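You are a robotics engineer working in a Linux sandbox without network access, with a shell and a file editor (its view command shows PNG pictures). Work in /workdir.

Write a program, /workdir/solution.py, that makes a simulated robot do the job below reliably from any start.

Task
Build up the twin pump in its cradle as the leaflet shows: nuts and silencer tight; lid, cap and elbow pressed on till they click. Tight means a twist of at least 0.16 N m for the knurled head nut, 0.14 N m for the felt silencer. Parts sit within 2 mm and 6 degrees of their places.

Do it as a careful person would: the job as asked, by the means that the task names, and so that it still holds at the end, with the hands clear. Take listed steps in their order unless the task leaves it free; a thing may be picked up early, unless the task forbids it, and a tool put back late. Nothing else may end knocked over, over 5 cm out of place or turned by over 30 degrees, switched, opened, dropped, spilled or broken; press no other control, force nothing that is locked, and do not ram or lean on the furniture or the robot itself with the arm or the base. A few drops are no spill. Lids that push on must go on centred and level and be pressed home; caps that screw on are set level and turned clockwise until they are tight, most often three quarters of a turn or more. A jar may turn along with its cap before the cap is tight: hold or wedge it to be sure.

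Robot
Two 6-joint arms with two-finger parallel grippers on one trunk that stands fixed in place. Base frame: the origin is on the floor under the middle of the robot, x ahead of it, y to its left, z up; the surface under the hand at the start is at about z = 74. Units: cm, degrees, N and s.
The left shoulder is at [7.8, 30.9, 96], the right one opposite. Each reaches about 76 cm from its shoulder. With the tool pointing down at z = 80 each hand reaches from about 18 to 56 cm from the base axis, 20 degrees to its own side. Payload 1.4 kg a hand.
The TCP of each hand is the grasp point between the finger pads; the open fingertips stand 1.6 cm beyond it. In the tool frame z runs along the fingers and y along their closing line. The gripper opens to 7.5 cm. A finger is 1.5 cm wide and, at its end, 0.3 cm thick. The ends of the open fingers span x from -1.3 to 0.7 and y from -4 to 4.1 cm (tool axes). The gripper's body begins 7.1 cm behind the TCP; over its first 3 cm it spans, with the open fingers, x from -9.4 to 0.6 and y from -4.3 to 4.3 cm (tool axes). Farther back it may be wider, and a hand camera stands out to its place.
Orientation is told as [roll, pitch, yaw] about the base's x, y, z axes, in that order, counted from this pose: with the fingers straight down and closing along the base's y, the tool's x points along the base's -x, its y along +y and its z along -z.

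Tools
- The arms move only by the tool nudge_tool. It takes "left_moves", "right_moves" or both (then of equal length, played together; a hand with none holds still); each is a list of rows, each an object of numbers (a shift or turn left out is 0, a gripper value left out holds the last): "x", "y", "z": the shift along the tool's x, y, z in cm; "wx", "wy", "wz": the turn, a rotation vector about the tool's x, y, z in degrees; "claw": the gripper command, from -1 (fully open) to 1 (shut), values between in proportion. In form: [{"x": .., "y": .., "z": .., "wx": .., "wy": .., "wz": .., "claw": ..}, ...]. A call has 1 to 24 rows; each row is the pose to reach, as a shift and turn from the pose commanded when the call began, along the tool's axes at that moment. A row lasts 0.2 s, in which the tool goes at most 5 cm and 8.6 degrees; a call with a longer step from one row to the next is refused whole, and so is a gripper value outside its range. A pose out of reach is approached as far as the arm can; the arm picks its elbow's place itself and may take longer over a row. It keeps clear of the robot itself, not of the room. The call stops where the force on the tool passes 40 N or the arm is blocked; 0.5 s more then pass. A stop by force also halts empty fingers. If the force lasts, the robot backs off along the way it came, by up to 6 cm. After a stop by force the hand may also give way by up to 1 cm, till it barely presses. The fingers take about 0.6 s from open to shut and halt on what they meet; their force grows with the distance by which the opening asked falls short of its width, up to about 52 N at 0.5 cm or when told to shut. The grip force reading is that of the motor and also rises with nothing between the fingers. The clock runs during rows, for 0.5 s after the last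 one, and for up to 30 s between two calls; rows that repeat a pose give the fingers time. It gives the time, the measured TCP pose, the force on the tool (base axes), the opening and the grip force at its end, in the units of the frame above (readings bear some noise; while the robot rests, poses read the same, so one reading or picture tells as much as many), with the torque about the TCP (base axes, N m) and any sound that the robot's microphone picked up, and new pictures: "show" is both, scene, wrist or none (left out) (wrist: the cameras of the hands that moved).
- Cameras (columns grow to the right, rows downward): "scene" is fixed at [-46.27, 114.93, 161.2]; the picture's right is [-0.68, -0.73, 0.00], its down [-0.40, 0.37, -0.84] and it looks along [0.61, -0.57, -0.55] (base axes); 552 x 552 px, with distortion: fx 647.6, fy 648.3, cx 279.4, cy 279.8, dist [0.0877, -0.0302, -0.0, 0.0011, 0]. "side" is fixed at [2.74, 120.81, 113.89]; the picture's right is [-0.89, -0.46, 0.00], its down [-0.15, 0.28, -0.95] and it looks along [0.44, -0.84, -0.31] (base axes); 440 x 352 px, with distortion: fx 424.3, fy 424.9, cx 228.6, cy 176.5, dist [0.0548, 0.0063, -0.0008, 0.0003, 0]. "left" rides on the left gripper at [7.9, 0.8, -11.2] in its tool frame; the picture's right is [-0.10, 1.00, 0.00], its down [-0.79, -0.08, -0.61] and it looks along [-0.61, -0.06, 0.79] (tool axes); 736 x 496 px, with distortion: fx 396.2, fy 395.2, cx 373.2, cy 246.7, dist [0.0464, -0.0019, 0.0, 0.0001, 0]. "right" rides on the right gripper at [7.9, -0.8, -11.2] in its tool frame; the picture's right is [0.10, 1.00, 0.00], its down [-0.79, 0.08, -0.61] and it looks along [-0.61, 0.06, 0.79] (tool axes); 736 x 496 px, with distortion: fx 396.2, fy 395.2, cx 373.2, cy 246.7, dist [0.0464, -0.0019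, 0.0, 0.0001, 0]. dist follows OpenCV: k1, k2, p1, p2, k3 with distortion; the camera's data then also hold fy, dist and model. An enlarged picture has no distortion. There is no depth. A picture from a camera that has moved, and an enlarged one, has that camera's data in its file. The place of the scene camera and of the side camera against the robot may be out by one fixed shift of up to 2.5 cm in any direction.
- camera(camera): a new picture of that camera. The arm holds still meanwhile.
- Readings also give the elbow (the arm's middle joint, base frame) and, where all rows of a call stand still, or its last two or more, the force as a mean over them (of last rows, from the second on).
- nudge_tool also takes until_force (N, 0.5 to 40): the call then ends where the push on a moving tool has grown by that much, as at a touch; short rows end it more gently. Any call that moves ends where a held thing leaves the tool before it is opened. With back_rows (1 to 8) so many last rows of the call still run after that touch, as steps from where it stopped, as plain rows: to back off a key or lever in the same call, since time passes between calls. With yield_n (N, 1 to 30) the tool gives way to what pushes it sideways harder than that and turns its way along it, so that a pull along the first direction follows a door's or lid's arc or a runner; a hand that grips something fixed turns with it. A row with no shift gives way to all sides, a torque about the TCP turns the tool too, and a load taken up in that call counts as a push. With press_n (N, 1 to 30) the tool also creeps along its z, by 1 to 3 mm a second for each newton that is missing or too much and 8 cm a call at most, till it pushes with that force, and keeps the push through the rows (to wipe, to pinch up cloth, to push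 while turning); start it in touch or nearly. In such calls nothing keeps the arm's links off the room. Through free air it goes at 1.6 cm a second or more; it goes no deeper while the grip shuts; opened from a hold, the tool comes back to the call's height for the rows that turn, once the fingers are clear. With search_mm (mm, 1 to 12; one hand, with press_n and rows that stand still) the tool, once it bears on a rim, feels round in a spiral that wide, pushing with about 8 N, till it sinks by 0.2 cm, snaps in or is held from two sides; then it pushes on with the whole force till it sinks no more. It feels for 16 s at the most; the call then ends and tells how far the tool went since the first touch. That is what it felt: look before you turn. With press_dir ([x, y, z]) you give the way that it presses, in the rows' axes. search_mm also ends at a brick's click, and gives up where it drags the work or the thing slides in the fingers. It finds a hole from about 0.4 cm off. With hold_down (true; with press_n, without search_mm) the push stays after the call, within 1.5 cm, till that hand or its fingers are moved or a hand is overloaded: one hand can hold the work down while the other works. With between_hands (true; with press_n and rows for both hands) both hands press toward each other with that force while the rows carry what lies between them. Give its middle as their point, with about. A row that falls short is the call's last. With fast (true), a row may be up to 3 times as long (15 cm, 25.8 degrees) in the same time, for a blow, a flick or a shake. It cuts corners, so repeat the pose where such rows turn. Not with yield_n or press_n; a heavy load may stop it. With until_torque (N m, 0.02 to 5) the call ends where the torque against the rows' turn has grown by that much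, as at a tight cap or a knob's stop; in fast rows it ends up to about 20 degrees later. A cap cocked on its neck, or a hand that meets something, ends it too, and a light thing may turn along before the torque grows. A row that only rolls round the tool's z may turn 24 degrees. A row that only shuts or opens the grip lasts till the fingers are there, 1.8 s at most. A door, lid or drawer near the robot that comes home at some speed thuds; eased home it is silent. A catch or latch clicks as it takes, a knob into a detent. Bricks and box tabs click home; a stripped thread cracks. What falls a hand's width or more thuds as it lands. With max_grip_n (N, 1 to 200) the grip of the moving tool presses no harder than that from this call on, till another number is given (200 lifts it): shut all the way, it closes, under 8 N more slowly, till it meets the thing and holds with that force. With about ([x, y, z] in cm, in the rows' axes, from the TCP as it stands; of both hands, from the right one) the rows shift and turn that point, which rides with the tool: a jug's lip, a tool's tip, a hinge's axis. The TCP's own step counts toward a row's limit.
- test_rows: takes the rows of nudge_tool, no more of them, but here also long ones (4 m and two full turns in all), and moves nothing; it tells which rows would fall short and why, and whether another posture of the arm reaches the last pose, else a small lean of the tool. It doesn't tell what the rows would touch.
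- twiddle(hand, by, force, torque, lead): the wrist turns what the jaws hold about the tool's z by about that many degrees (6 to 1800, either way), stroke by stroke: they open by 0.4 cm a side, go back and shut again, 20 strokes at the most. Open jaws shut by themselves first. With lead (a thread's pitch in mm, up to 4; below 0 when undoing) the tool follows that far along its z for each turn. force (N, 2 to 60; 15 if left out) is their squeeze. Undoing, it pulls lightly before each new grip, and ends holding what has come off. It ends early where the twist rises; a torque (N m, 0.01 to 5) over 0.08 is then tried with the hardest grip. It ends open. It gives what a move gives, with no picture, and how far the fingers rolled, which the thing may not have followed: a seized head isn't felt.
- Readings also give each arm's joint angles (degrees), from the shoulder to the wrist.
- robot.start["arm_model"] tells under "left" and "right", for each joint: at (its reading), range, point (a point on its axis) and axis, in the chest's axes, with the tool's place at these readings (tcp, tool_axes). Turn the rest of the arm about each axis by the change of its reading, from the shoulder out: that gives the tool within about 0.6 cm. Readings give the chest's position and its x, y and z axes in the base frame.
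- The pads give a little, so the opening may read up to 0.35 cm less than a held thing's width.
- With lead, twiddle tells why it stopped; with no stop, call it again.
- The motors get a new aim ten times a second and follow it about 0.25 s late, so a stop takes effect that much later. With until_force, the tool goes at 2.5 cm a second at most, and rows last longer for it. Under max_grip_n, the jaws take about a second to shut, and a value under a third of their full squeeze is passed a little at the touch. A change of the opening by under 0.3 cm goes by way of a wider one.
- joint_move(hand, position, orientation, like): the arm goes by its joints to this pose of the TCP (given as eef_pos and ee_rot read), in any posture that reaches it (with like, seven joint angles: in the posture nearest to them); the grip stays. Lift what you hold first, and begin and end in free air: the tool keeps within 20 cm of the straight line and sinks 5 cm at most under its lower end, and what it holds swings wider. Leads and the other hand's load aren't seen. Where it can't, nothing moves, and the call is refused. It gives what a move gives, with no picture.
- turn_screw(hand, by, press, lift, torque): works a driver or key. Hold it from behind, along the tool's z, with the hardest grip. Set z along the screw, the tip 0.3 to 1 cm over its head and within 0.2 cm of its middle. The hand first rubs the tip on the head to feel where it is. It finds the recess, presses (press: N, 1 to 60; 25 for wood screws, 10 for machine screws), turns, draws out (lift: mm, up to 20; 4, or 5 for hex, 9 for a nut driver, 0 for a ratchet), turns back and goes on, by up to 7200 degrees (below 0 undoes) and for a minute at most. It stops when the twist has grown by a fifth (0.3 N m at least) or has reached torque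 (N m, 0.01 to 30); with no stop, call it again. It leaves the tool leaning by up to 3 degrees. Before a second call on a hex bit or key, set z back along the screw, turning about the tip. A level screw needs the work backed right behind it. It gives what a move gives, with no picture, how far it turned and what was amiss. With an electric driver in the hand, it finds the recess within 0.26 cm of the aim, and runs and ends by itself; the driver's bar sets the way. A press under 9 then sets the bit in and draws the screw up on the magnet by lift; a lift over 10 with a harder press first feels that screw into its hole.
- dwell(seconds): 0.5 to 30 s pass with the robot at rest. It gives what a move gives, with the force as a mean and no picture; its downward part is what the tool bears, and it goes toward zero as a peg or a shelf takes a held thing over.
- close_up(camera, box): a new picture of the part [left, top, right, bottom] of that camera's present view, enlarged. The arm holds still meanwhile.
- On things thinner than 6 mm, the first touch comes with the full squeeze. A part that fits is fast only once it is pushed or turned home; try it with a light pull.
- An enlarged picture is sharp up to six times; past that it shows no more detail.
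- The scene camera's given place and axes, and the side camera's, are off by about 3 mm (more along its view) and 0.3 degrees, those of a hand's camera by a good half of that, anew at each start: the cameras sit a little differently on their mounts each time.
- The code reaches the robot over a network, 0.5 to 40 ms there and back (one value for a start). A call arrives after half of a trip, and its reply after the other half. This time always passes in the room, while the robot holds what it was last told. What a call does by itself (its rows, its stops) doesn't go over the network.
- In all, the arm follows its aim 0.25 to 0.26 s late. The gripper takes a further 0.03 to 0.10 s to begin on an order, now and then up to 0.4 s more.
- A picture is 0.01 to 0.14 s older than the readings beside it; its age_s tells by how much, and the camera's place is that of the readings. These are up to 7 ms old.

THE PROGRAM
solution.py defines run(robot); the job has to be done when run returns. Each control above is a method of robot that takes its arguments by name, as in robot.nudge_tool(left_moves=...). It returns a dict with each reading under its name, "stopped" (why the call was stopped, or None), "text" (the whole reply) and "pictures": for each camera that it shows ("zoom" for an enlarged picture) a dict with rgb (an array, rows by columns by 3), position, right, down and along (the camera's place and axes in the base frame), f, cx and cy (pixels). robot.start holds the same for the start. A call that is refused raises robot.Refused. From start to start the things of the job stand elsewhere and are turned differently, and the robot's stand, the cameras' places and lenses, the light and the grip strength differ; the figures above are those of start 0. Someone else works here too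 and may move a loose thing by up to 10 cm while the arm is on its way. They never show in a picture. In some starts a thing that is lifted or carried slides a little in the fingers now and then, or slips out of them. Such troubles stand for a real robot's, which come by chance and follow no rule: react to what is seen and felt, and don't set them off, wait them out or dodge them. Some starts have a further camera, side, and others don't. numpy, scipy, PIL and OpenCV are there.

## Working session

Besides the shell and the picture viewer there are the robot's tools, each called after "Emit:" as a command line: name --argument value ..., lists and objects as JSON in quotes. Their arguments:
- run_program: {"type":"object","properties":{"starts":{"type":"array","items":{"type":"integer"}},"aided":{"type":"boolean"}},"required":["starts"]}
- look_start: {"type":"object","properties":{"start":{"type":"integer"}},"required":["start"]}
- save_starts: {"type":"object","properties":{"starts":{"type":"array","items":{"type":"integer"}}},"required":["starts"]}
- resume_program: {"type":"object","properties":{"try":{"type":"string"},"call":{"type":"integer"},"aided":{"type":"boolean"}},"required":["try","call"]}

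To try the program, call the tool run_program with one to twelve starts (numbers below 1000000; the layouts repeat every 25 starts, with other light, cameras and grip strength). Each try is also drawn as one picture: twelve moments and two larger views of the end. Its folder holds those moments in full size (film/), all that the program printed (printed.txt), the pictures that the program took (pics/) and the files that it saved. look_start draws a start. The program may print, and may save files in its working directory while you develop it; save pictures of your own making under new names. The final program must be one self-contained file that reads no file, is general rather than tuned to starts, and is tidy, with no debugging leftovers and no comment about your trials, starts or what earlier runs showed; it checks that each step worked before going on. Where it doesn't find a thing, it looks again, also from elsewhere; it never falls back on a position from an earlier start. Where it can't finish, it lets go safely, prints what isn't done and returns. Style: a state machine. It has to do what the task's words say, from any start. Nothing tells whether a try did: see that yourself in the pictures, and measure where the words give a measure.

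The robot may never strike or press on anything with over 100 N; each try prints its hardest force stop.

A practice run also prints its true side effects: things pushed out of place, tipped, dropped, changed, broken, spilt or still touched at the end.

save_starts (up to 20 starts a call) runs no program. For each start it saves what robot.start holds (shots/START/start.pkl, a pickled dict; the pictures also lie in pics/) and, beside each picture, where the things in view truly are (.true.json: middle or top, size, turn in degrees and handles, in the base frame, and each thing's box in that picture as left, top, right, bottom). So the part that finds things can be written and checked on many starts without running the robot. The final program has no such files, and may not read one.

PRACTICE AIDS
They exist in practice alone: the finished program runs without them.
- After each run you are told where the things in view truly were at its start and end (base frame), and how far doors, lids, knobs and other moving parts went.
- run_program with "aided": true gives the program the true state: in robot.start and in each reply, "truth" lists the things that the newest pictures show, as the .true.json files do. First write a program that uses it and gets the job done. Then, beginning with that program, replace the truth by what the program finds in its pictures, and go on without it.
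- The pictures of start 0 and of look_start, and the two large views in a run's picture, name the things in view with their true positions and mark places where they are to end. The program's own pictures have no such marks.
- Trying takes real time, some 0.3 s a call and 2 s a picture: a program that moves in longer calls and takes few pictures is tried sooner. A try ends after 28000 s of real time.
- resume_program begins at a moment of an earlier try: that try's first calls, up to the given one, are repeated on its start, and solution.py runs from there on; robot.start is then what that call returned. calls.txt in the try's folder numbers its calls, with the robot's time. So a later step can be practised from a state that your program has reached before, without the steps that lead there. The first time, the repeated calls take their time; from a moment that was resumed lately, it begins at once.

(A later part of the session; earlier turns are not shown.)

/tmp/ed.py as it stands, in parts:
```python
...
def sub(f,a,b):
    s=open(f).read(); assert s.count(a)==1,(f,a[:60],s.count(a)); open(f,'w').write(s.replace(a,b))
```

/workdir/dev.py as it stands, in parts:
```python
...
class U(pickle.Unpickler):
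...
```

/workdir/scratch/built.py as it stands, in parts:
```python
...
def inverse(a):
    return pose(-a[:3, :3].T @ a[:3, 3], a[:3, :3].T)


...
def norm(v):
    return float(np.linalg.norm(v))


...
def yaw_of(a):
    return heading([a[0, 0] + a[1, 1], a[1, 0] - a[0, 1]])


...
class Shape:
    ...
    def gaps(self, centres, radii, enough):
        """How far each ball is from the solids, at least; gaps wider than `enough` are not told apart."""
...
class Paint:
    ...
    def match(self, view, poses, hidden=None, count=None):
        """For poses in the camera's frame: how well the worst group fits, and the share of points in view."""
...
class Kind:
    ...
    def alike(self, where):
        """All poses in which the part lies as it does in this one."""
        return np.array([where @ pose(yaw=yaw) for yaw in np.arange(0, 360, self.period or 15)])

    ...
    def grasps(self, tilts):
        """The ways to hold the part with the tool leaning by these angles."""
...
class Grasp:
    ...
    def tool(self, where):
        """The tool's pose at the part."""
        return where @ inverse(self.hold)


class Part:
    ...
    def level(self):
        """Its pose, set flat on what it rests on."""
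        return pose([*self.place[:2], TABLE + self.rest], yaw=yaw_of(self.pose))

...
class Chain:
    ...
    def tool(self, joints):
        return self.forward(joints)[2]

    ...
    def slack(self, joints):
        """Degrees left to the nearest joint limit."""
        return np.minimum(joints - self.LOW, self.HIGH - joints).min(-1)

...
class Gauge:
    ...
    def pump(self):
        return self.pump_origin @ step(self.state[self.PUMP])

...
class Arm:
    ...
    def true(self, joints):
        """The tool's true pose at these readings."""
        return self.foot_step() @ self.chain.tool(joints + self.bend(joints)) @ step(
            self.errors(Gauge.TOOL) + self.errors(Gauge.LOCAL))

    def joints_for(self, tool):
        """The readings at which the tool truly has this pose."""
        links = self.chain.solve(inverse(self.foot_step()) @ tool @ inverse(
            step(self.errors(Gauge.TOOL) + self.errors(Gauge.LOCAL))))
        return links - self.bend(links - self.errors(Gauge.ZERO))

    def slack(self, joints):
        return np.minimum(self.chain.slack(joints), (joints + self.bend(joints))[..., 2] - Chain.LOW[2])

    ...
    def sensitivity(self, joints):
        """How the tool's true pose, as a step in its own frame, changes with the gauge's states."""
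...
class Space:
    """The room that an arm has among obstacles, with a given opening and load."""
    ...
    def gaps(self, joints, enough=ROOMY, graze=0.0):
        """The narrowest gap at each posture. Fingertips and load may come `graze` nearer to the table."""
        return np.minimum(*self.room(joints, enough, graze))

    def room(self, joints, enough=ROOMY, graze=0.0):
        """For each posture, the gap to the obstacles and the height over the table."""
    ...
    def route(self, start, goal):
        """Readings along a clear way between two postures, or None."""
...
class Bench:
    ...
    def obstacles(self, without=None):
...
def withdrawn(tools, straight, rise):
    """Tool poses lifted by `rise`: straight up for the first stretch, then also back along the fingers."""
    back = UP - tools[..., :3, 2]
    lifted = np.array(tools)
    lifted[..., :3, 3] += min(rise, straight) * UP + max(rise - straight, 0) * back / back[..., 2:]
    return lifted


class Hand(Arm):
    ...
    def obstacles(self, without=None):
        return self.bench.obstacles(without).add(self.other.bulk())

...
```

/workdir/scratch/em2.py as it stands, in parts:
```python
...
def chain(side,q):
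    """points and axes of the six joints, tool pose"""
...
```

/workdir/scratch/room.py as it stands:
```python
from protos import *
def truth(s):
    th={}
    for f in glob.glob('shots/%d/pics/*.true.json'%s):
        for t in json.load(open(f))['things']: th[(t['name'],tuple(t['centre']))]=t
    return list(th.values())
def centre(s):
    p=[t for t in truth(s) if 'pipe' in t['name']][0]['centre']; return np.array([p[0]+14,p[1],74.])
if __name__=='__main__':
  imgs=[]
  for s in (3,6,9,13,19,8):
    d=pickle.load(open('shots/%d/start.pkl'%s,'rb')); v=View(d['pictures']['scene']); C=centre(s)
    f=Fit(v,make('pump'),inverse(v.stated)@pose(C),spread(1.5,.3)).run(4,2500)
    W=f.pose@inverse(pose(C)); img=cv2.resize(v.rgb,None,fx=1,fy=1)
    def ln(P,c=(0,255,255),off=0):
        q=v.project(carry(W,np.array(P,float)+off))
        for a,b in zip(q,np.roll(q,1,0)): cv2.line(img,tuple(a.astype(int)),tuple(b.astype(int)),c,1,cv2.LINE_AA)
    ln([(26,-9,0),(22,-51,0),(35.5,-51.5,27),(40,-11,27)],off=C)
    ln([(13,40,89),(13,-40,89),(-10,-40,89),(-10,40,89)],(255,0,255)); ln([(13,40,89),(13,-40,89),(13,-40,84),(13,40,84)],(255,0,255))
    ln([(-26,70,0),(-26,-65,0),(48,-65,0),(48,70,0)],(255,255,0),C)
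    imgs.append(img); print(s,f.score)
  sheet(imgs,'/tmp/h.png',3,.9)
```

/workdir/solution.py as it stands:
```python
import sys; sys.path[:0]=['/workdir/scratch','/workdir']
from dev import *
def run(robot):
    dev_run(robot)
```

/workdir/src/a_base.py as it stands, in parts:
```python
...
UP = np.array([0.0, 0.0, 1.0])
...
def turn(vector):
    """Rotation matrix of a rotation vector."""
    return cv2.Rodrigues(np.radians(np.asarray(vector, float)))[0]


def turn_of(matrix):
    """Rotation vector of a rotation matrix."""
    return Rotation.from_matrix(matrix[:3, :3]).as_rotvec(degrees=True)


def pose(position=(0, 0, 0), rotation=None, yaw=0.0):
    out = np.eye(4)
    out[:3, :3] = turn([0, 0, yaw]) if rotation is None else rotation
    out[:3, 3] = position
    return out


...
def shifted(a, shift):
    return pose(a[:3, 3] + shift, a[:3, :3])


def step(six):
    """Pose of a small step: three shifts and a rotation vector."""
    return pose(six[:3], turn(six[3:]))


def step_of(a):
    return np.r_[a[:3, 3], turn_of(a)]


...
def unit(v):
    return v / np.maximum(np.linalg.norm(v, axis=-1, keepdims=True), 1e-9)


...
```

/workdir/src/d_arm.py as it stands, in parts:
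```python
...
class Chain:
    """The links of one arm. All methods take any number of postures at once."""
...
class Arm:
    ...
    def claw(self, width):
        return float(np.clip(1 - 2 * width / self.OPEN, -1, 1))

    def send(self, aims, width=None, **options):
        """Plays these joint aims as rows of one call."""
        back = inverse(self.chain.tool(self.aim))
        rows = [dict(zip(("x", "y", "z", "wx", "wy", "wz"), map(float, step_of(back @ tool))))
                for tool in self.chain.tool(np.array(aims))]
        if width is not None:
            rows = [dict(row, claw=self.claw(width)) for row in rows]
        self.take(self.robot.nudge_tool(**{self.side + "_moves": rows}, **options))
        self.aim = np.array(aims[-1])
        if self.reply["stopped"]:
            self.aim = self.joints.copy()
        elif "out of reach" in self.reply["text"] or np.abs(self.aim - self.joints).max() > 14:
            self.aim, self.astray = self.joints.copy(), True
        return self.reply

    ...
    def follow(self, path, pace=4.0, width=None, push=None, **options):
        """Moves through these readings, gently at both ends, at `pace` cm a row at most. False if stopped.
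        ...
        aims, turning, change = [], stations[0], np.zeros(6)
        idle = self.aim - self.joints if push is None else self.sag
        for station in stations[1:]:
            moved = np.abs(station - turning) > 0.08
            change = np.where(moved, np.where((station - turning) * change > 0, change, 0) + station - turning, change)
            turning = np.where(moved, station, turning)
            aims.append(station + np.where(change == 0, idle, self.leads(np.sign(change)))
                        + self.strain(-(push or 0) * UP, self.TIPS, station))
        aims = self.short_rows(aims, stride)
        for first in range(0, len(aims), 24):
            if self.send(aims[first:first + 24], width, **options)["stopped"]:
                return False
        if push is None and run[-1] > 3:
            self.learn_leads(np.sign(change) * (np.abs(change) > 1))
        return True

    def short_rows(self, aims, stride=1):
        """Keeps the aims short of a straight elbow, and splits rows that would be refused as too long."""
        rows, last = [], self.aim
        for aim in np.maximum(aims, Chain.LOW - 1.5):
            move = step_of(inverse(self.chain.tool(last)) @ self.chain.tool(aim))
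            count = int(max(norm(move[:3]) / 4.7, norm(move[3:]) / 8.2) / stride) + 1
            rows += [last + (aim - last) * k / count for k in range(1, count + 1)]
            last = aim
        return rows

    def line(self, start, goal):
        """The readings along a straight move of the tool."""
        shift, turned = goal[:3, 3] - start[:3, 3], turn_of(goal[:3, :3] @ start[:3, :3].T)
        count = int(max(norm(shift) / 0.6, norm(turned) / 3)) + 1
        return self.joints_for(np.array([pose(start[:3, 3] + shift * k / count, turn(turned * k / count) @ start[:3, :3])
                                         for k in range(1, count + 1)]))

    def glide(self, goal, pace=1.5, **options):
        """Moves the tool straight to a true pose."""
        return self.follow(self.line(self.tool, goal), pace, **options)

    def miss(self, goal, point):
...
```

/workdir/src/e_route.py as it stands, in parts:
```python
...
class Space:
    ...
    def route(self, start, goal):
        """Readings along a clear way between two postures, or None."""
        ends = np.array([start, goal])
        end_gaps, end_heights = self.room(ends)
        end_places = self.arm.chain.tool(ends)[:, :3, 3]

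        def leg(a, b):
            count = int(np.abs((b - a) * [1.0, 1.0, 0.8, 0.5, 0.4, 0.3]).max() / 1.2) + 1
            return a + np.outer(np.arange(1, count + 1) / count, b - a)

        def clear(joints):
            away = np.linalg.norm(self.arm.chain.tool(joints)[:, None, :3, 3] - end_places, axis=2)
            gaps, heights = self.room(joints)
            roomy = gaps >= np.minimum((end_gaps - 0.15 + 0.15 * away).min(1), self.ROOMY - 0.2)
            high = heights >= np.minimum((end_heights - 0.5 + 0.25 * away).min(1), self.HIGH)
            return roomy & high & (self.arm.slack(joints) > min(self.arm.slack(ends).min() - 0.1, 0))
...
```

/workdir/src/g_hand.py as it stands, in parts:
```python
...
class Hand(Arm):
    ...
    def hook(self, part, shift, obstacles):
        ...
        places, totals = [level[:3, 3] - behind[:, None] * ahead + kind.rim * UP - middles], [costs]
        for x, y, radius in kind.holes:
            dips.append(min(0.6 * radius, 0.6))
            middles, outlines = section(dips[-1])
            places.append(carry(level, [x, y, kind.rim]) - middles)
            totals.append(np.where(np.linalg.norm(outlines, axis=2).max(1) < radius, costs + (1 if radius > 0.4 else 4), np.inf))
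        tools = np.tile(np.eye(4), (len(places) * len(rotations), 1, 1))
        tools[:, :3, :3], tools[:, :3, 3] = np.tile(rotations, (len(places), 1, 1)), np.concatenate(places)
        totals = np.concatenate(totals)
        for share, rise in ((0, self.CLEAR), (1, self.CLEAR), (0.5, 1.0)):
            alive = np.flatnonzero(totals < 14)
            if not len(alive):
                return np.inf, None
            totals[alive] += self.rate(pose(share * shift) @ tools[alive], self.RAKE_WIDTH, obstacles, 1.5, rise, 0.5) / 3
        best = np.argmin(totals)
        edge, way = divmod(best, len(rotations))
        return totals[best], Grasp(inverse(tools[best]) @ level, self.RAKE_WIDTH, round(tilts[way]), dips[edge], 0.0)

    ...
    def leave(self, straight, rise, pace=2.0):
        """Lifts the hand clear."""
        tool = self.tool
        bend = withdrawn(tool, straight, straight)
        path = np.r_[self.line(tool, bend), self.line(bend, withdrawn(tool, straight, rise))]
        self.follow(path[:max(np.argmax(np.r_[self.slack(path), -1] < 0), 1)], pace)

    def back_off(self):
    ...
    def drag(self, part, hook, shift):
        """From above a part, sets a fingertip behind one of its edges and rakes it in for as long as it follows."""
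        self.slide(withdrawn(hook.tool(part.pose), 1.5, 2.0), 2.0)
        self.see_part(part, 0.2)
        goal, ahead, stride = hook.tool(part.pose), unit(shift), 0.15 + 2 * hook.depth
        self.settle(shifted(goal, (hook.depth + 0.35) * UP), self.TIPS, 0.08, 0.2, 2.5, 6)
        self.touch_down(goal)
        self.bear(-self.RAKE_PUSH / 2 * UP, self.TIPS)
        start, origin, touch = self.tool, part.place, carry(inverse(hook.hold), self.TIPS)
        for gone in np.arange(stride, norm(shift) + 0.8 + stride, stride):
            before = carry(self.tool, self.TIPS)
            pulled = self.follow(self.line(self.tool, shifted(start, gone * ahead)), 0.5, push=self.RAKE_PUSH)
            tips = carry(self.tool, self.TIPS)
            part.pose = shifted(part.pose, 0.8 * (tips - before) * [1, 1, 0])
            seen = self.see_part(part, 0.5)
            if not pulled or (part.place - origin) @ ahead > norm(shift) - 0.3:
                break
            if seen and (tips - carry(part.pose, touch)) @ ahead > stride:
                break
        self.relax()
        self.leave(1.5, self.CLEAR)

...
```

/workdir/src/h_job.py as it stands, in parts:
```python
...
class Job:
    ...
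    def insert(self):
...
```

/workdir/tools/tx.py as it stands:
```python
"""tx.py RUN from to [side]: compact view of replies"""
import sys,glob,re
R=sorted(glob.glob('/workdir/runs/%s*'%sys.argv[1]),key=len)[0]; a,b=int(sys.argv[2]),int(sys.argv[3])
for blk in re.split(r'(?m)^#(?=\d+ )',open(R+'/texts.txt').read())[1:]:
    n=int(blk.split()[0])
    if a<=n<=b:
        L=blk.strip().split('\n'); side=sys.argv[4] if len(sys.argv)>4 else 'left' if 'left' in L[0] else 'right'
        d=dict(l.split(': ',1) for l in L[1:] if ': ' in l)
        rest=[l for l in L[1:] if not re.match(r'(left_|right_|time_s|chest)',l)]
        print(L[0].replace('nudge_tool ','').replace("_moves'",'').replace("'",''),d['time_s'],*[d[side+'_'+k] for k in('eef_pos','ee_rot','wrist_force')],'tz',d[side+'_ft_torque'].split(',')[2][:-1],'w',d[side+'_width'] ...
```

View /workdir/scratch/m.png

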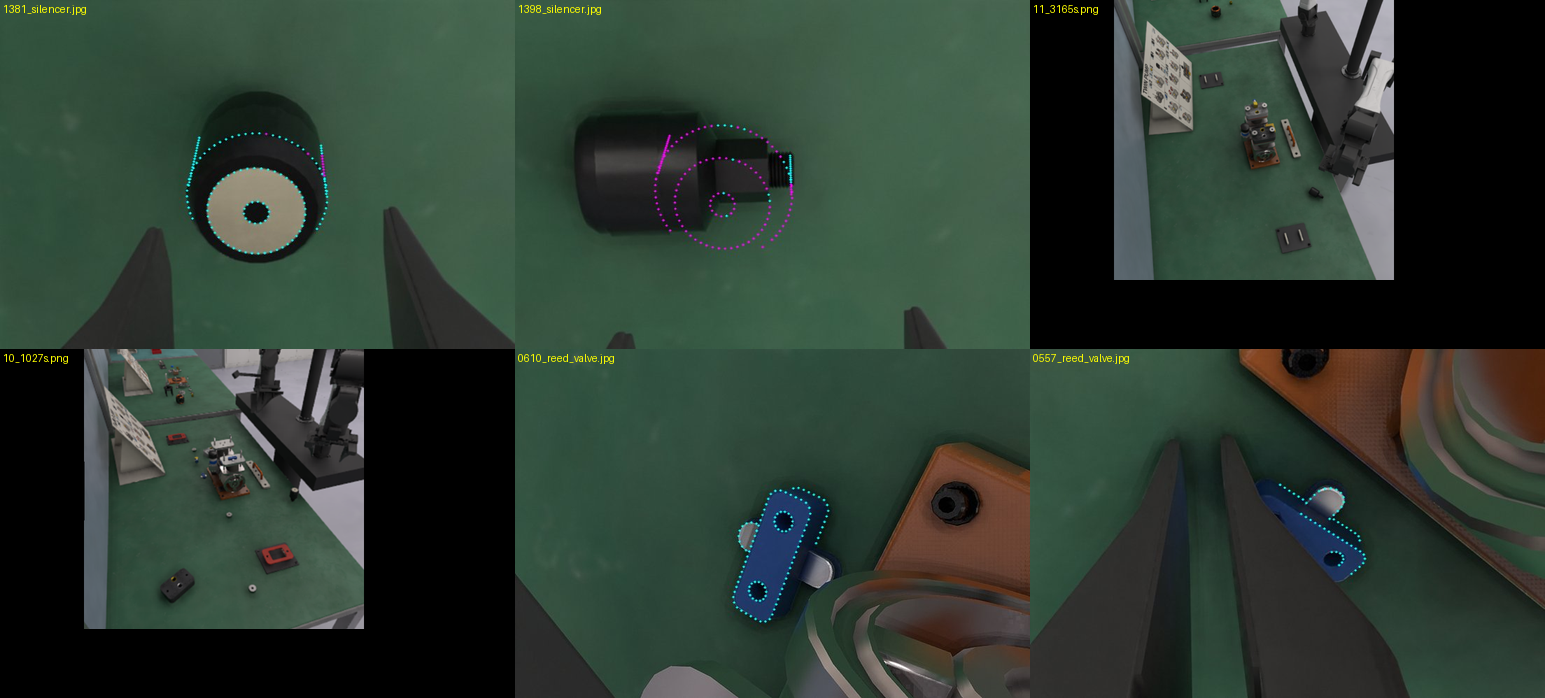

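```bash
cd /workdir && cat scratch/offline.py; ./py - <<'EOF'
import json,glob
for f in sorted(glob.glob('/workdir/shots/6/pics/*.true.json'))[:4]:
    d=json.load(open(f)); L=d if isinstance(d,list) else d.get('things',d)
    print(f,[ (t['name'],t.get('middle',t.get('top'))) for t in L if 'reed' in t['name']])
EOF
grep -n "reed" runs/026_start6/log.txt | head -5; grep -h -E "not in the fingers|no longer there|missed" runs/02[0-6]*/printed.txt | sort | uniq -c; grep -l "left the tool" runs/*/texts.txt | xargs grep -c "left the tool"
```

```text
"""offline Job with true layout; no robot"""
from load import *
from room import truth,centre
class Fake:
    class Refused(Exception): pass
    def __init__(s,st): s.start=pickle.load(open('/workdir/shots/%d/start.pkl'%st,'rb'))
NM={'sleeve':SLEEVE,'plate':PLATE,'reed':REED,'gasket':GASKET,'black':BLACK_HEAD,'silver':SILVER_HEAD,'pipe':PIPE,'capacitor':CAPACITOR,'nut':NUT,'silencer':SILENCER}
def make_job(st):
    job=Job(Fake(st)); b=job.bench; C=centre(st)
    b.gauge.state[:]=0
    b.place_pump(pose(C)); v=View(job.robot.start['pictures']['scene'])
    f=b.find_pump(v,v.stated); b.note_leaflet(v,b.gauge.pump@inverse(f.pose),Shape())
    for t in truth(st):
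        k=[v for n,v in NM.items() if n in t['name']][0]
        rest={GASKET:1.7,PIPE:0.3}.get(k,0.0)
        b.loose.append(Part(k,pose([*t['centre'][:2],TABLE+rest],yaw=t['yaw']+90+180*(k is SILVER_HEAD)),rest))
    b.note_fixtures(); job.fitter=job.hands[0 if C[1]>0 else 1]
    for h in job.hands:
        sg=h.chain.sign; h.joints=h.joints_for(pose([22,-52*sg,102],leaning(-50*sg,5))); h.aim=h.joints.copy()
    return job
if __name__=='__main__':
  for st in map(int,sys.argv[1:]):
    job=make_job(st); out=[]; t0=time.process_time(); worst=0
    while job.steps:
        k=job.step.kind; seat=job.step.seat
        for rnd in range(6):
            parts=[p for p in job.bench.loose if p.kind is k]
            if not parts: break
            t1=time.process_time(); P=Planner(job.bench,job.fitter,job.step)
            if not P.seatings: out.append('NOSEAT '+k.name); break
            pl=P.plan(); worst=max(worst,time.process_time()-t1)
            if pl is None or rnd==5:
                part=parts[0]; r=[np.hypot(*(part.place-h.chain.foot)[:2]) for h in job.hands]; h=job.hands[np.argmin(r)]
                out.append('FAIL:%s(%.0f,%.0f r%.0f yaw%.0f)'%(k.name,*(part.place-job.bench.gauge.pump[:3,3])[:2],min(r),wrap(yaw_of(part.pose)-heading(part.place-h.chain.foot),180)))
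                job.bench.loose.remove(part); break
            if pl.then=='bring': job.bench.loose.remove(pl.part); break
            out.append('%s:%s%s%d'%(pl.then[0],k.name[:3],pl.hand.side[0].upper(),pl.grasp.tilt))
            if pl.then=="drag": out[-1]+="(r%.0f,%.0f,d%.1f c%.0f)"%(np.hypot(*(pl.part.place-pl.hand.chain.foot)[:2]),norm(pl.target),pl.grasp.depth,pl.cost); pl.part.pose=shifted(pl.part.pose,pl.target)
            else: pl.part.pose,pl.part.rest=pl.target,0.0
        job.bench.fitted.append(Part(k,seat)); job.steps.pop(0)
    print(st,job.bench.gauge.pump[:2,3].round(),' '.join(out),'%.0fs/%.0f'%(time.process_time()-t0,worst),flush=True)
/workdir/shots/6/pics/000_left.true.json [('reed valve', None), ('reed valve', None)]
/workdir/shots/6/pics/000_right.true.json [('reed valve', None), ('reed valve', None)]
/workdir/shots/6/pics/000_scene.true.json [('reed valve', None), ('reed valve', None)]
/workdir/shots/6/pics/000_side.true.json [('reed valve', None), ('reed valve', None)]
410: 458  575.8 CHOOSE reed valve  cpu 77
411: 458  575.8 APPROACH reed valve right reed valve at [ 48.9 -31.1] tilt 0 cost 1.5 -> [31.5 -4.8] cpu 81
412: 461  585.8    fit reed valve 0.98 135 [ 0.01  0.03  0.    0.06 -0.04  0.27]
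413: 461  585.8 TAKE reed valve  cpu 81
414: 463  587.7    fit reed valve 0.97 132 [ 0.07 -0.03 -0.02  0.18 -0.03  0.02]
      1 take: the fingers missed the capacitor
      1 take: the pipe is no longer there
      1 take: the silencer is not in the fingers
runs/014_start22/texts.txt:1
runs/019_start22/texts.txt:1
runs/024_start2/texts.txt:1
runs/026_start13/texts.txt:1
```

```bash
cd /workdir && cat scratch/room.py | head -30; ./py - <<'EOF'
from load import *
from room import truth,centre
import matplotlib
EOF
./py - <<'EOF'
from load import *
from room import truth,centre
for st in range(25):
    C=centre(st); near=[]
    for t in truth(st):
        d=np.array(t['centre'][:2])-C[:2]
        if -3<d[0]<17 and abs(d[1])<17: near.append('%s(%.1f,%.1f,%d)'%(t['name'][:5],*d,t['yaw']))
    print(st,C[:2].round(1),*near)
EOF
```

```text
from protos import *
def truth(s):
    th={}
    for f in glob.glob('shots/%d/pics/*.true.json'%s):
        for t in json.load(open(f))['things']: th[(t['name'],tuple(t['centre']))]=t
    return list(th.values())
def centre(s):
    p=[t for t in truth(s) if 'pipe' in t['name']][0]['centre']; return np.array([p[0]+14,p[1],74.])
if __name__=='__main__':
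  imgs=[]
  for s in (3,6,9,13,19,8):
    d=pickle.load(open('shots/%d/start.pkl'%s,'rb')); v=View(d['pictures']['scene']); C=centre(s)
    f=Fit(v,make('pump'),inverse(v.stated)@pose(C),spread(1.5,.3)).run(4,2500)
    W=f.pose@inverse(pose(C)); img=cv2.resize(v.rgb,None,fx=1,fy=1)
    def ln(P,c=(0,255,255),off=0):
        q=v.project(carry(W,np.array(P,float)+off))
        for a,b in zip(q,np.roll(q,1,0)): cv2.line(img,tuple(a.astype(int)),tuple(b.astype(int)),c,1,cv2.LINE_AA)
    ln([(26,-9,0),(22,-51,0),(35.5,-51.5,27),(40,-11,27)],off=C)
    ln([(13,40,89),(13,-40,89),(-10,-40,89),(-10,40,89)],(255,0,255)); ln([(13,40,89),(13,-40,89),(13,-40,84),(13,40,84)],(255,0,255))
    ln([(-26,70,0),(-26,-65,0),(48,-65,0),(48,70,0)],(255,255,0),C)
    imgs.append(img); print(s,f.score)
  sheet(imgs,'/tmp/h.png',3,.9)
0 [38. 26.] knurl(12.9,-12.4,96)
1 [43. 31.] knurl(10.8,6.4,66)
2 [43. 21.]
3 [43. 21.] twin (13.2,6.8,-170)
4 [43. 21.] reed (9.4,13.9,-16)
5 [43. 31.] reed (12.8,-5.2,5) twin (9.9,13.0,-4) knurl(11.5,0.8,87)
6 [43. 21.] reed (8.8,-8.5,2)
7 [43. 21.] reed (11.6,-14.2,121)
8 [ 43. -29.]
9 [43. 21.] pegge(14.5,-16.2,159)
10 [38. 26.] twin (14.0,-11.4,4)
11 [43. 26.] knurl(13.2,-15.7,149)
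12 [43. 21.] twin (13.2,-0.6,-44) knurl(8.3,15.8,-65) knurl(-2.5,-16.5,-41)
13 [43. 21.] pegge(13.8,-16.5,-75) reed (13.9,3.3,6) knurl(13.3,13.3,154) knurl(13.6,-2.0,68)
14 [38. 26.] reed (14.6,-3.8,143)
15 [43. 21.] pegge(13.6,4.7,-173)
16 [38. 26.] knurl(13.0,7.5,69)
17 [ 43. -29.] twin (7.3,-16.7,86) twin (15.3,5.3,39)
18 [38. 26.] reed (12.7,7.8,-43) reed (8.3,-14.0,136)
19 [43. 21.] reed (10.7,-5.4,-83)
20 [43. 21.] twin (16.1,-0.7,-38) knurl(11.7,-7.1,10)
21 [43. 21.]
22 [38. 26.] knurl(11.7,-9.3,-48)
23 [43. 21.] reed (10.5,13.6,0) reed (16.6,2.8,-61)
24 [43. 26.] twin (14.1,7.5,70) twin (13.0,-12.8,4)Traceback (most recent call last):
  File "<stdin>", line 3, in <module>
ModuleNotFoundError: No module named 'matplotlib'
```

```bash
cd /workdir && cat > scratch/s6.py <<'EOF'
from dev import *
import dev
job=U(open('/workdir/runs/026_start6/ck/534.pkl','rb')).load()
b=job.bench; part=[p for p in b.loose if p.kind is REED][0]
print(part.place-b.gauge.pump[:3,3],yaw_of(part.pose),[(p.kind.name,(p.place-b.gauge.pump[:3,3]).round(1)[:2]) for p in b.loose if norm(p.place-part.place)<18])
ob=b.obstacles(part)
for h in job.hands:
  for g in REED.grasps(range(-30,56,10)):
    row=[]
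    for way in part.level@REED.alike(np.eye(4)):
        t=g.tool(way); J=h.joints_for(withdrawn(np.array([t]*5),1.5,0)); J=np.array([h.joints_for(withdrawn(t,1.5,r)) for r in (0,2,4,6,8.5)])
        row.append('slack %s gap %s'%(h.slack(J).round(0),Space(h,ob,g.wide).gaps(J,3,2.0).round(1)) if h.slack(J)[0]>-3 else '-')
    if row!=['-','-']: print(h.side,g.width,g.tilt,*row)
EOF
./py scratch/s6.py
```

```text
[ 8.94 -7.64 -0.12] 87.04117792174453 [('reed valve', array([ 8.9, -7.6])), ('elbow', array([  9.3, -18.5]))]
left 3.41 0 - slack [ 11.   9.   5.  -1. -11.] gap [-2.1 -1.2 -0.5  0.5  1.4]
left 3.41 10 - slack [40. 39. 38. 35. 31.] gap [-2.6 -1.8 -0.9 -0.7  0.5]
left 3.41 20 - slack [58. 58. 57. 54. 50.] gap [-2.  -1.9 -1.6 -1.2 -0.7]
left 3.41 30 - slack [73. 73. 74. 72. 68.] gap [-2.3 -2.1 -1.2 -1.8 -1. ]
left 3.41 40 - slack [64. 64. 63. 62. 62.] gap [-3.6 -3.3 -2.4 -2.3 -1.7]
left 3.41 50 - slack [54. 53. 51. 50. 48.] gap [-4.  -3.4 -2.8 -3.1 -1.9]
left 1.2 -30 slack [25. 25. 26. 27. 28.] gap [-1.7 -2.7 -2.3 -2.5 -1.9] -
left 1.2 -20 slack [22. 22. 22. 23. 24.] gap [-1.9 -2.4 -2.7 -2.4 -2. ] slack [  2.  -1. -11. -11. -11.] gap [0.6 0.6 0.8 0.8 1. ]
left 1.2 -10 slack [19. 19. 19. 19. 20.] gap [-2.5 -3.  -2.8 -2.2 -2.1] slack [22. 20. 16. 12.  5.] gap [-0.1 -0.2 -0.   0.   1.1]
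left 1.2 0 slack [16. 16. 16. 16. 16.] gap [-2.2 -2.2 -2.2 -1.7 -1.4] slack [31. 28. 25. 21. 16.] gap [-0.1 -0.2 -0.2 -0.3  0.7]
left 1.2 10 slack [12. 12. 12. 11. 11.] gap [-2.4 -2.3 -2.3 -0.6 -0. ] slack [37. 34. 31. 28. 23.] gap [-0.3 -0.2 -0.3 -0.2  0.5]
left 1.2 20 slack [8. 7. 7. 7. 6.] gap [-0.6 -0.8 -0.4  0.   0.9] slack [43. 39. 36. 33. 28.] gap [-0.3 -0.2 -0.3 -0.1  0.5]
left 1.2 30 slack [  2.   2.   2.  -1. -14.] gap [-0.4 -0.2 -0.2  0.3  1.1] slack [42. 42. 40. 36. 31.] gap [-0.3 -0.3 -0.6 -1.4 -0.2]
left 1.2 40 - slack [39. 38. 37. 36. 32.] gap [-1.7 -1.8 -2.2 -2.4 -1.5]
left 1.2 50 - slack [35. 35. 33. 31. 29.] gap [-1.7 -2.8 -2.5 -2.  -2.2]
right 3.41 50 - slack [19. 20. 23. 24. 26.] gap [-3.7 -3.4 -2.8 -3.1 -1.9]
right 1.2 50 slack [26. 27. 29. 32. 33.] gap [0.1 0.  0.9 1.5 3. ] -
```

```bash
cd /workdir && cat > scratch/s6b.py <<'EOF'
from dev import *
job=U(open('/workdir/runs/026_start6/ck/608.pkl','rb')).load()
b=job.bench; pl=job.plan; h=pl.hand; part=pl.part
goal=withdrawn(pl.grasp.tool(part.level),1.5,8.5); J=h.joints_for(goal)
print('start',h.joints,'goal',J,goal[:3,3],h.chain.tool(J)[:3,3])
sp=Space(h,h.obstacles(),max(h.width,1.0)); path=sp.route(h.joints,J)
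g,hh=sp.room(path,3.0)
P=inverse(b.gauge.pump)
for q,a,c in list(zip(path,g,hh))[::3]+[(path[-1],g[-1],hh[-1])]: print(q.round(0),(P@h.true(q))[:3,3],h.chain.tool(q)[:3,3],round(a,1),round(c,1))
print(np.sqrt(np.diag(h.sensitivity(J)@b.gauge.doubt@h.sensitivity(J).T)))
EOF
./py scratch/s6b.py; ./py tools/tx.py 026_start6 607 609 right | sed 's/right joints allow[^|]*//' | cut -c1-200; grep -A16 '^#609' runs/026_start6/texts.txt | grep -E "right_joint"
```

```text
start [35.53 22.25 74.05 66.84 89.5  83.19] goal [ 63.7   69.41  44.19  25.8  134.85 -44.52] [46.05 16.55 84.19] [45.19 17.86 86.02]
[36. 23. 73. 66. 91. 80.] [ -3.78 -22.65  25.  ] [ 39.07  -0.63 100.11] 3.0 23.0
[38. 27. 71. 63. 94. 70.] [ -2.83 -21.46  23.44] [39.99  0.66 98.64] 3.0 21.4
[40. 31. 69. 60. 97. 61.] [ -1.86 -20.27  21.89] [40.92  1.95 97.17] 3.0 19.9
[ 43.  34.  67.  57. 101.  51.] [ -0.89 -19.08  20.36] [41.84  3.24 95.72] 3.0 18.6
[ 45.  38.  64.  53. 104.  42.] [  0.06 -17.85  18.89] [42.73  4.55 94.33] 3.0 17.4
[ 47.  41.  62.  50. 108.  32.] [  0.98 -16.59  17.49] [43.58  5.9  93.02] 3.0 16.1
[ 49.  45.  60.  47. 111.  23.] [  1.85 -15.27  16.19] [44.35  7.28 91.79] 2.2 14.4
[ 51.  48.  58.  44. 114.  13.] [  2.61 -13.89  14.99] [45.02  8.7  90.68] 0.5 12.7
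[ 53.  52.  55.  41. 118.   3.] [  3.25 -12.45  13.9 ] [45.55 10.17 89.67] -1.0 11.2
[ 55.  55.  53.  38. 121.  -6.] [  3.73 -10.96  12.92] [45.91 11.67 88.77] -1.7 9.9
[ 57.  59.  51.  35. 125. -16.] [ 4.03 -9.42 12.04] [46.08 13.21 87.97] -2.2 8.7
[ 59.  62.  49.  32. 128. -25.] [ 4.1  -7.84 11.25] [46.02 14.77 87.26] -2.0 7.7
[ 62.  66.  46.  29. 131. -35.] [ 3.94 -6.24 10.54] [45.73 16.32 86.61] -2.2 6.8
[ 64.  69.  44.  26. 135. -45.] [ 3.52 -4.65  9.88] [45.19 17.86 86.02] -3.1 6.1
[ 64.  69.  44.  26. 135. -45.] [ 3.52 -4.65  9.88] [45.19 17.86 86.02] -3.1 6.1
[0.1  0.13 0.12 0.26 0.25 0.26]
607 {right: 20} 938.8 [38.76, -1.07, 100.6] [16.8, -1.5, -47.8] [2.6, -0.2, 2.8] tz  0.07 w 7.48 0.0 
609 {right: 22} 973.7 [47.3, 11.47, 92.04] [-61.2, 4.6, 84.6] [-11.2, -27.1, 17.1] tz  0.45 w 1.27 12.1 
right_joint angles: [60.3, 64.1, 0.0, 43.6, 38.2, 144.5, -45.0]
```

```bash
cd /workdir && cat runs/026_start16/printed.txt | cut -c1-300 | head -8; grep -n -A12 "SET_DOWN" runs/026_start16/log.txt | cut -c1-150 | head -30; grep -ho "heard:.*" runs/02[56]*/texts.txt | cut -c1-60 | sort | uniq -c; for s in 2 13 16 17 8; do echo == $s; grep -B12 -E "FITTED (nut|silencer)" runs/026_start$s/log.txt | grep -E "swing|FITTED" | sed -E 's/.*yaw ([-0-9.]+).*tq ([-0-9.]+).*w [0-9.]+ (.{0,9}).*/\1:\2\3/; s/.*FITTED (.{3}).*\[(.*)\]/\1 \2;/' | tr -s ' \n' ' ' ; echo; done
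```

```text
approach: no clear way
insert: the pipe doesn't go on
insert: the pipe doesn't go on
set_down: row 1 steps farther than a row can; nothing moved
choose: no pipe can be found and taken
choose: no pipe can be found and taken
choose: no pipe can be found and taken
choose: no pipe can be found and taken
1630:1748 2314.4 SET_DOWN pipe  cpu 310
1631-1750 2324.7 TROUBLE set_down
1632-1750 2324.7 RECOVER pipe  cpu 314
1633-1751 2325.6    bear [0. 0. 0.] [ -6.67  23.05   7.57  16.42  16.69 -75.79] [ 4.7  2.8 -1.2] 3
1634-1752 2326.6    bear [0. 0. 0.] [ 21.71 -52.13 101.16] [ 1.7 -0.5 -1. ] 0
1635-1753 2327.5    grip 7.50 -> 7.49 0.00
1636:1753 2327.5 SET_DOWN pipe  cpu 314
1637-1757 2331.6    fit pipe 0.41 72 [ 0.05 -0.08  0.11 -2.21 -2.27  0.99]
1638-1757 2331.6    fit pipe 0.54 54 [ 0.   -0.25  0.36  4.27 -1.7   1.42]
1639-1757 2331.6    hold [ -0.18  -0.01   0.8  -49.61   5.52  -3.38]
1640-1761 2334.8    settle False [  0.22   1.73 -13.45  -6.35   3.01   8.11]
1641-1762 2335.5    sink 0.40 -0.00 [ -7.68  24.39  13.78   6.06  -3.47 -48.93] [-0.6  0.4 -0.1] 3
1642-1763 2336.3    sink 0.40 0.00 [ -7.69  24.41  13.78   6.07  -3.46 -48.83] [ 0.2 -0.2  0.7] 3
1643-1764 2337.0    bear [-0. -0. -2.] [ -7.68  24.4   13.78   6.06  -3.48 -48.93] [-0.3  0.3  1.2] 3
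1644-1765 2337.9    bear [0. 0. 0.] [ -7.67  24.37  13.78   6.05  -3.46 -48.95] [ 3.   2.8 -1.3] 3
1645-1766 2339.0    grip 1.53 -> 1.52 0.00
1646-1767 2340.0    grip 2.43 -> 2.41 0.00
1647-1768 2341.9 CHOOSE pipe  cpu 315
1648-1768 2341.9 APPROACH pipe left pipe at [29.3 50.4] tilt 0 cost 0.2 -> seat cpu 316
     17 heard: snap
      2 heard: thud
== 2
51.2:-0.05(left han 48.4:0.47 nut 3.43 5.99 17.3 0.73 -0.18 74.99; -39.8:0.22 -45.5:0.23 -51.5:0.26 -57.5:0.19 -63.3:0.43 nut -3.41 5.96 17.39 -1.05 0.21 75. ; -20.7:-0.03(left han -23.9:0.53 nut 3.41 -6.07 17.34 -0.86 -0.08 45. ; -114.6:0.02(left han -117.4:0.61 nut -3.43 -6.07 17.48 -0.8 0.17 45. ; 61.7:-0.05(left han 59.2:0.61 sil -0.05 7.19 16.82 -0.31 0.73 60.01; 
== 13
92.1:-0.03(left han 87.6:0.26 81.9:0.47 nut 3.42 6.02 17.31 1.22 -0.19 105. ; -88.8:0.04(left han -92.0:0.56 nut -3.4 5.94 17.47 -1.55 0.38 60. ; 49.4:-0.11(left han 46.6:0.39 40.5:0.38 34.9:0.42 nut 3.39 -5.94 17.32 2.32 0.69 45. ; -119.4:-0.03(left han -123.1:0.41 -129.1:0.47 nut -3.45 -6.03 17.5 -0.64 0.5 59.99; 
== 16
100.7:0.35 95.0:0.25 89.0:0.39 83.6:0.41 77.7:0.45 nut 3.44 5.99 17.25 1.07 -0.46 75. ; -56.1:0.00(left han -60.8:0.33 -65.4:0.57 nut -3.4 5.93 17.42 -1.55 0.47 75. ; 45.9:0.32 40.7:0.40 34.4:0.41 28.8:0.38 22.8:0.47 nut 3.41 -6.05 17.34 -0.81 0.69 45. ; -60.4:0.35 -66.4:0.33 -72.6:0.29 -78.6:0.36 -82.3:0.68 nut -3.43 -6.05 17.41 -1.11 0.48 60.01; -80.1:0.08(left han -82.2:0.85 sil 0.09 7.3 16.86 0.63 0.03 89.99; 
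== 17
111.7:-0.08(right ha 108.1:0.39 102.7:0.57 nut 3.39 6.02 17.24 0.88 0.18 120. ; -20.5:0.25 -26.1:0.27 -31.7:0.30 -37.6:0.39 -43.5:0.45 nut -3.39 5.95 17.34 -0.95 -0.41 90. ; 95.3:-0.14(right ha 90.9:0.21 85.6:0.35 79.7:0.48 nut 3.4 -5.98 17.32 0.55 0.43 90. ; -93.3:0.03(right ha -96.9:0.51 nut -3.43 -6.07 17.44 -1.09 0.55 75.01; 119.4:-0.27(right ha 116.1:0.27 112.0:0.78 sil 0.12 7.16 16.75 -0.64 -0.5 89.98; 
== 8
101.4:0.01(right ha 97.9:0.44 nut 3.39 6. 17.21 1.01 0.42 90. ; -90.5:-0.02(right ha -94.4:0.43 nut -3.42 5.94 17.47 -0.06 -0.11 90.01; 83.0:0.05(right ha 79.3:0.52 nut 3.4 -5.98 17.36 0.85 -0.54 60. ; 2.5:0.26 -3.9:0.29 -8.7:0.37 -14.6:0.40 -19.3:0.70 nut -3.41 -6.06 17.32 -0.72 -0.43 105.01; 100.5:0.02(right ha 97.9:0.94 sil 0.09 7.05 16.86 -1.02 -0.48 74.98; 
```

```bash
cd /workdir && cat > tools/brk.py <<'EOF'
import sys,re,collections,glob
for R in sys.argv[1:]:
    rows=[(int(m[1]),float(m[2]),m[3],m[4].strip(),float(m[5])) for m in (re.match(r'\s*(\d+)\s+([\d.]+) ([A-Z_]+) ?([a-z ]*?) (?:left|right| |cpu).*?(\d+)$',l.rstrip()) for l in open(R+'/log.txt') if 'cpu' in l) if m]
    S=collections.defaultdict(lambda:[0,0,0,0])
    for a,b in zip(rows,rows[1:]):
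        s=S[a[2]]; s[0]+=1; s[1]+=b[0]-a[0]; s[2]+=b[1]-a[1]; s[3]+=b[4]-a[4]
    print(R,' '.join('%s n%d c%d t%d cpu%d;'%(k,*v) for k,v in S.items() if v[1] or v[3]))
EOF
./py tools/brk.py runs/026_start17 runs/026_start2; awk '{print $4}' runs/026_start17/calls.txt | sort | uniq -c; ./py - <<'EOF'
import os,glob,re
R='/workdir/runs/026_start17'
t=sorted((int(os.path.basename(f)[:-4]),os.path.getmtime(f)) for f in glob.glob(R+'/ck/*.pkl'))
sim={int(l.split()[0]):float(l.split()[1]) for l in open(R+'/calls.txt') if l.split()[0].isdigit()}
last=t[0]
for c,m in t:
    if c-last[0]>120: print(c,'real %.0f s'%(m-last[1]),'sim %.0f'%(sim[c]-sim.get(last[0],0)),'calls',c-last[0]); last=(c,m)
EOF
```

```text
runs/026_start17 PREPARE n1 c14 t16 cpu1; FIND_PUMP n1 c0 t0 cpu1; CALIBRATE n1 c14 t34 cpu5; SURVEY n1 c30 t79 cpu23; CHOOSE n27 c0 t0 cpu27; APPROACH n26 c62 t175 cpu24; TAKE n25 c273 t301 cpu22; BRING n20 c43 t89 cpu18; INSERT n20 c496 t438 cpu25; RELEASE n15 c32 t70 cpu1; CHECK n20 c40 t18 cpu14; INSPECT n1 c2 t4 cpu2; STAGE n5 c65 t72 cpu3; START_THREAD n5 c24 t57 cpu2; SCREW n5 c379 t700 cpu49; DRAG n1 c31 t32 cpu5;
runs/026_start2 PREPARE n1 c14 t16 cpu1; FIND_PUMP n1 c0 t0 cpu1; CALIBRATE n1 c15 t40 cpu6; SURVEY n1 c31 t82 cpu23; CHOOSE n48 c367 t880 cpu148; APPROACH n42 c355 t856 cpu144; TAKE n29 c299 t332 cpu20; STAGE n7 c89 t102 cpu5; BRING n23 c46 t81 cpu21; INSERT n23 c559 t482 cpu35; RELEASE n14 c29 t62 cpu0; CHECK n19 c38 t18 cpu15; START_THREAD n5 c22 t53 cpu2; SCREW n5 c380 t733 cpu49; RECOVER n10 c40 t47 cpu0; SET_DOWN n2 c26 t33 cpu3;
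     43 camera
    156 close_up
      3 joint_move
   1304 nudge_tool
121 real 327 s sim 203 calls 121
250 real 281 s sim 148 calls 129
394 real 277 s sim 148 calls 144
547 real 337 s sim 163 calls 153
680 real 257 s sim 161 calls 133
801 real 318 s sim 148 calls 121
923 real 583 s sim 202 calls 122
1046 real 690 s sim 215 calls 123
1189 real 665 s sim 241 calls 143
1345 real 681 s sim 248 calls 156
1467 real 457 s sim 169 calls 122
```

```bash
cd /workdir && cat tools/ed.py && cat > scratch/e1.py <<'EOF'
import sys; sys.path.insert(0,'/workdir/tools')
from ed import sub
A,K,H,J='src/d_arm.py','src/c_parts_kinds.py','src/g_hand.py','src/h_job.py'
# claw only at the end of a way; chunks from the present aim
sub(A,'''        """Plays these joint aims as rows of one call."""
        back = inverse(self.chain.tool(self.aim))
        rows = [dict(zip(("x", "y", "z", "wx", "wy", "wz"), map(float, step_of(back @ tool))))
                for tool in self.chain.tool(np.array(aims))]
        if width is not None:
            rows = [dict(row, claw=self.claw(width)) for row in rows]
''','''        """Plays these joint aims as rows of one call. The fingers go to `width` as the tool arrives."""
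        back, tools = inverse(self.chain.tool(self.aim)), self.chain.tool(np.array(aims))
        rows = [dict(zip(("x", "y", "z", "wx", "wy", "wz"), map(float, step_of(back @ tool)))) for tool in tools]
        for row, tool in zip(rows, tools):
            if width is not None and norm((tool - tools[-1])[:3, 3]) < 2:
                row["claw"] = self.claw(width)
''')
sub(A,'''        aims = self.short_rows(aims, stride)
        for first in range(0, len(aims), 24):
            if self.send(aims[first:first + 24], width, **options)["stopped"]:
                return False
''','''        while len(aims):
            rows = self.short_rows(aims, stride)
            aims = rows[24:]
            if self.send(rows[:24], None if aims else width, **options)["stopped"]:
                return False
''')
sub(A,'''        rows, last = [], self.aim
        for aim in np.maximum(aims, Chain.LOW - 1.5):
            move = step_of(inverse(self.chain.tool(last)) @ self.chain.tool(aim))
            count = int(max(norm(move[:3]) / 4.7, norm(move[3:]) / 8.2) / stride) + 1
            rows += [last + (aim - last) * k / count for k in range(1, count + 1)]
            last = aim
        return rows

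    def line(self, start, goal):
        """The readings along a straight move of the tool."""
        shift, turned = goal[:3, 3] - start[:3, 3], turn_of(goal[:3, :3] @ start[:3, :3].T)
        count = int(max(norm(shift) / 0.6, norm(turned) / 3)) + 1
        return self.joints_for(np.array([pose(start[:3, 3] + shift * k / count, turn(turned * k / count) @ start[:3, :3])
                                         for k in range(1, count + 1)]))

    def glide(self, goal, pace=1.5, **options):
        """Moves the tool straight to a true pose."""
        return self.follow(self.line(self.tool, goal), pace, **options)
''','''        rows, pending = [self.aim], list(np.maximum(aims, Chain.LOW - 1.5)[::-1])
        while pending:
            move = step_of(inverse(self.chain.tool(rows[-1])) @ self.chain.tool(pending[-1]))
            if max(norm(move[:3]) / 4.8, norm(move[3:]) / 8.4) > stride:
                pending.append((rows[-1] + pending[-1]) / 2)
            else:
                rows.append(pending.pop())
        return rows[1:]

    def glide(self, goal, pace=1.5, **options):
        """Moves the tool straight to a true pose. False if it was stopped."""
        return self.follow(self.joints_for(between(self.tool, goal)), pace, **options)

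    def eased(self, tools):
        """The readings along these poses, as far as they go, with the tool leaning outward where the arm needs it."""
        across = np.cross(unit((tools[0, :3, 3] - self.chain.foot) * [1, 1, 0]), UP) @ tools[0, :3, :3]
        joints = self.joints_for(tools[:, None] @ np.array([swung(self.TIPS, lean * across) for lean in range(25)]))
        fits = self.slack(joints) > min(self.slack(self.joints) - 0.3, 1.0)
        count = max(np.argmin(np.r_[fits.any(1), False]), 1)
        return joints[np.arange(count), np.maximum.accumulate(fits.argmax(1))[:count]]
''')
sub('src/a_base.py','''def step(six):''','''def swung(point, vector):
    """Pose of a turn about this point."""
    return pose(point - turn(vector) @ point, turn(vector))


def between(start, goal):
    """Poses along a straight move, without its start."""
    shift, turned = goal[:3, 3] - start[:3, 3], turn_of(goal[:3, :3] @ start[:3, :3].T)
    shares = np.linspace(0, 1, int(max(norm(shift) / 0.6, norm(turned) / 3)) + 2)[1:]
    return np.array([pose(start[:3, 3] + share * shift, turn(share * turned) @ start[:3, :3]) for share in shares])


def step(six):''')
sub(H,'''        path = np.r_[self.line(tool, bend), self.line(bend, withdrawn(tool, straight, rise))]
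        self.follow(path[:max(np.argmax(np.r_[self.slack(path), -1] < 0), 1)], pace)
''','''        self.follow(self.eased(np.r_[between(tool, bend), between(bend, withdrawn(tool, straight, rise))]), pace)
''')
sub(H,'''        bend = withdrawn(tool, straight, straight)
''','''        bend = withdrawn(tool, straight, min(straight, rise))
''')
sub(H,'''self.follow(self.line(self.tool, shifted(start, gone * ahead)), 0.5, push=self.RAKE_PUSH)''','''self.glide(shifted(start, gone * ahead), 0.5, push=self.RAKE_PUSH)''')
sub(H,'''        totals = np.concatenate(totals)
        for share, rise in ((0, self.CLEAR), (1, self.CLEAR), (0.5, 1.0)):
            alive = np.flatnonzero(totals < 14)
''','''        totals = np.concatenate(totals)
        for share, rise in ((0, self.CLEAR), (1, self.CLEAR), (0.5, 1.0)):
            totals[totals > 14] = np.inf
            alive = np.flatnonzero(np.isfinite(totals))
''')
sub('src/e_route.py','''        end_places = self.arm.chain.tool(ends)[:, :3, 3]
''','''        end_places = self.arm.chain.tool(ends)[:, :3, 3]
        if end_gaps[1] < -0.4 or self.arm.slack(goal) < -1.5:
            return None
''')
EOF
./py scratch/e1.py; grep -n "\.line(" src/g_hand.py src/h_job.py; grep -n "def leave" -A8 src/g_hand.py
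```

```text
import re
def sub(f,a,b):
    s=open(f).read(); assert s.count(a)==1,(f,a[:60],s.count(a)); open(f,'w').write(s.replace(a,b))
269:    def leave(self, straight, rise, pace=2.0):
270-        """Lifts the hand clear."""
271-        tool = self.tool
272-        bend = withdrawn(tool, straight, min(straight, rise))
273-        self.follow(self.eased(np.r_[between(tool, bend), between(bend, withdrawn(tool, straight, rise))]), pace)
274-
275-    def back_off(self):
276-        """Takes the hand up out of whatever it was at; empty fingers open first."""
277-        self.relax()
```

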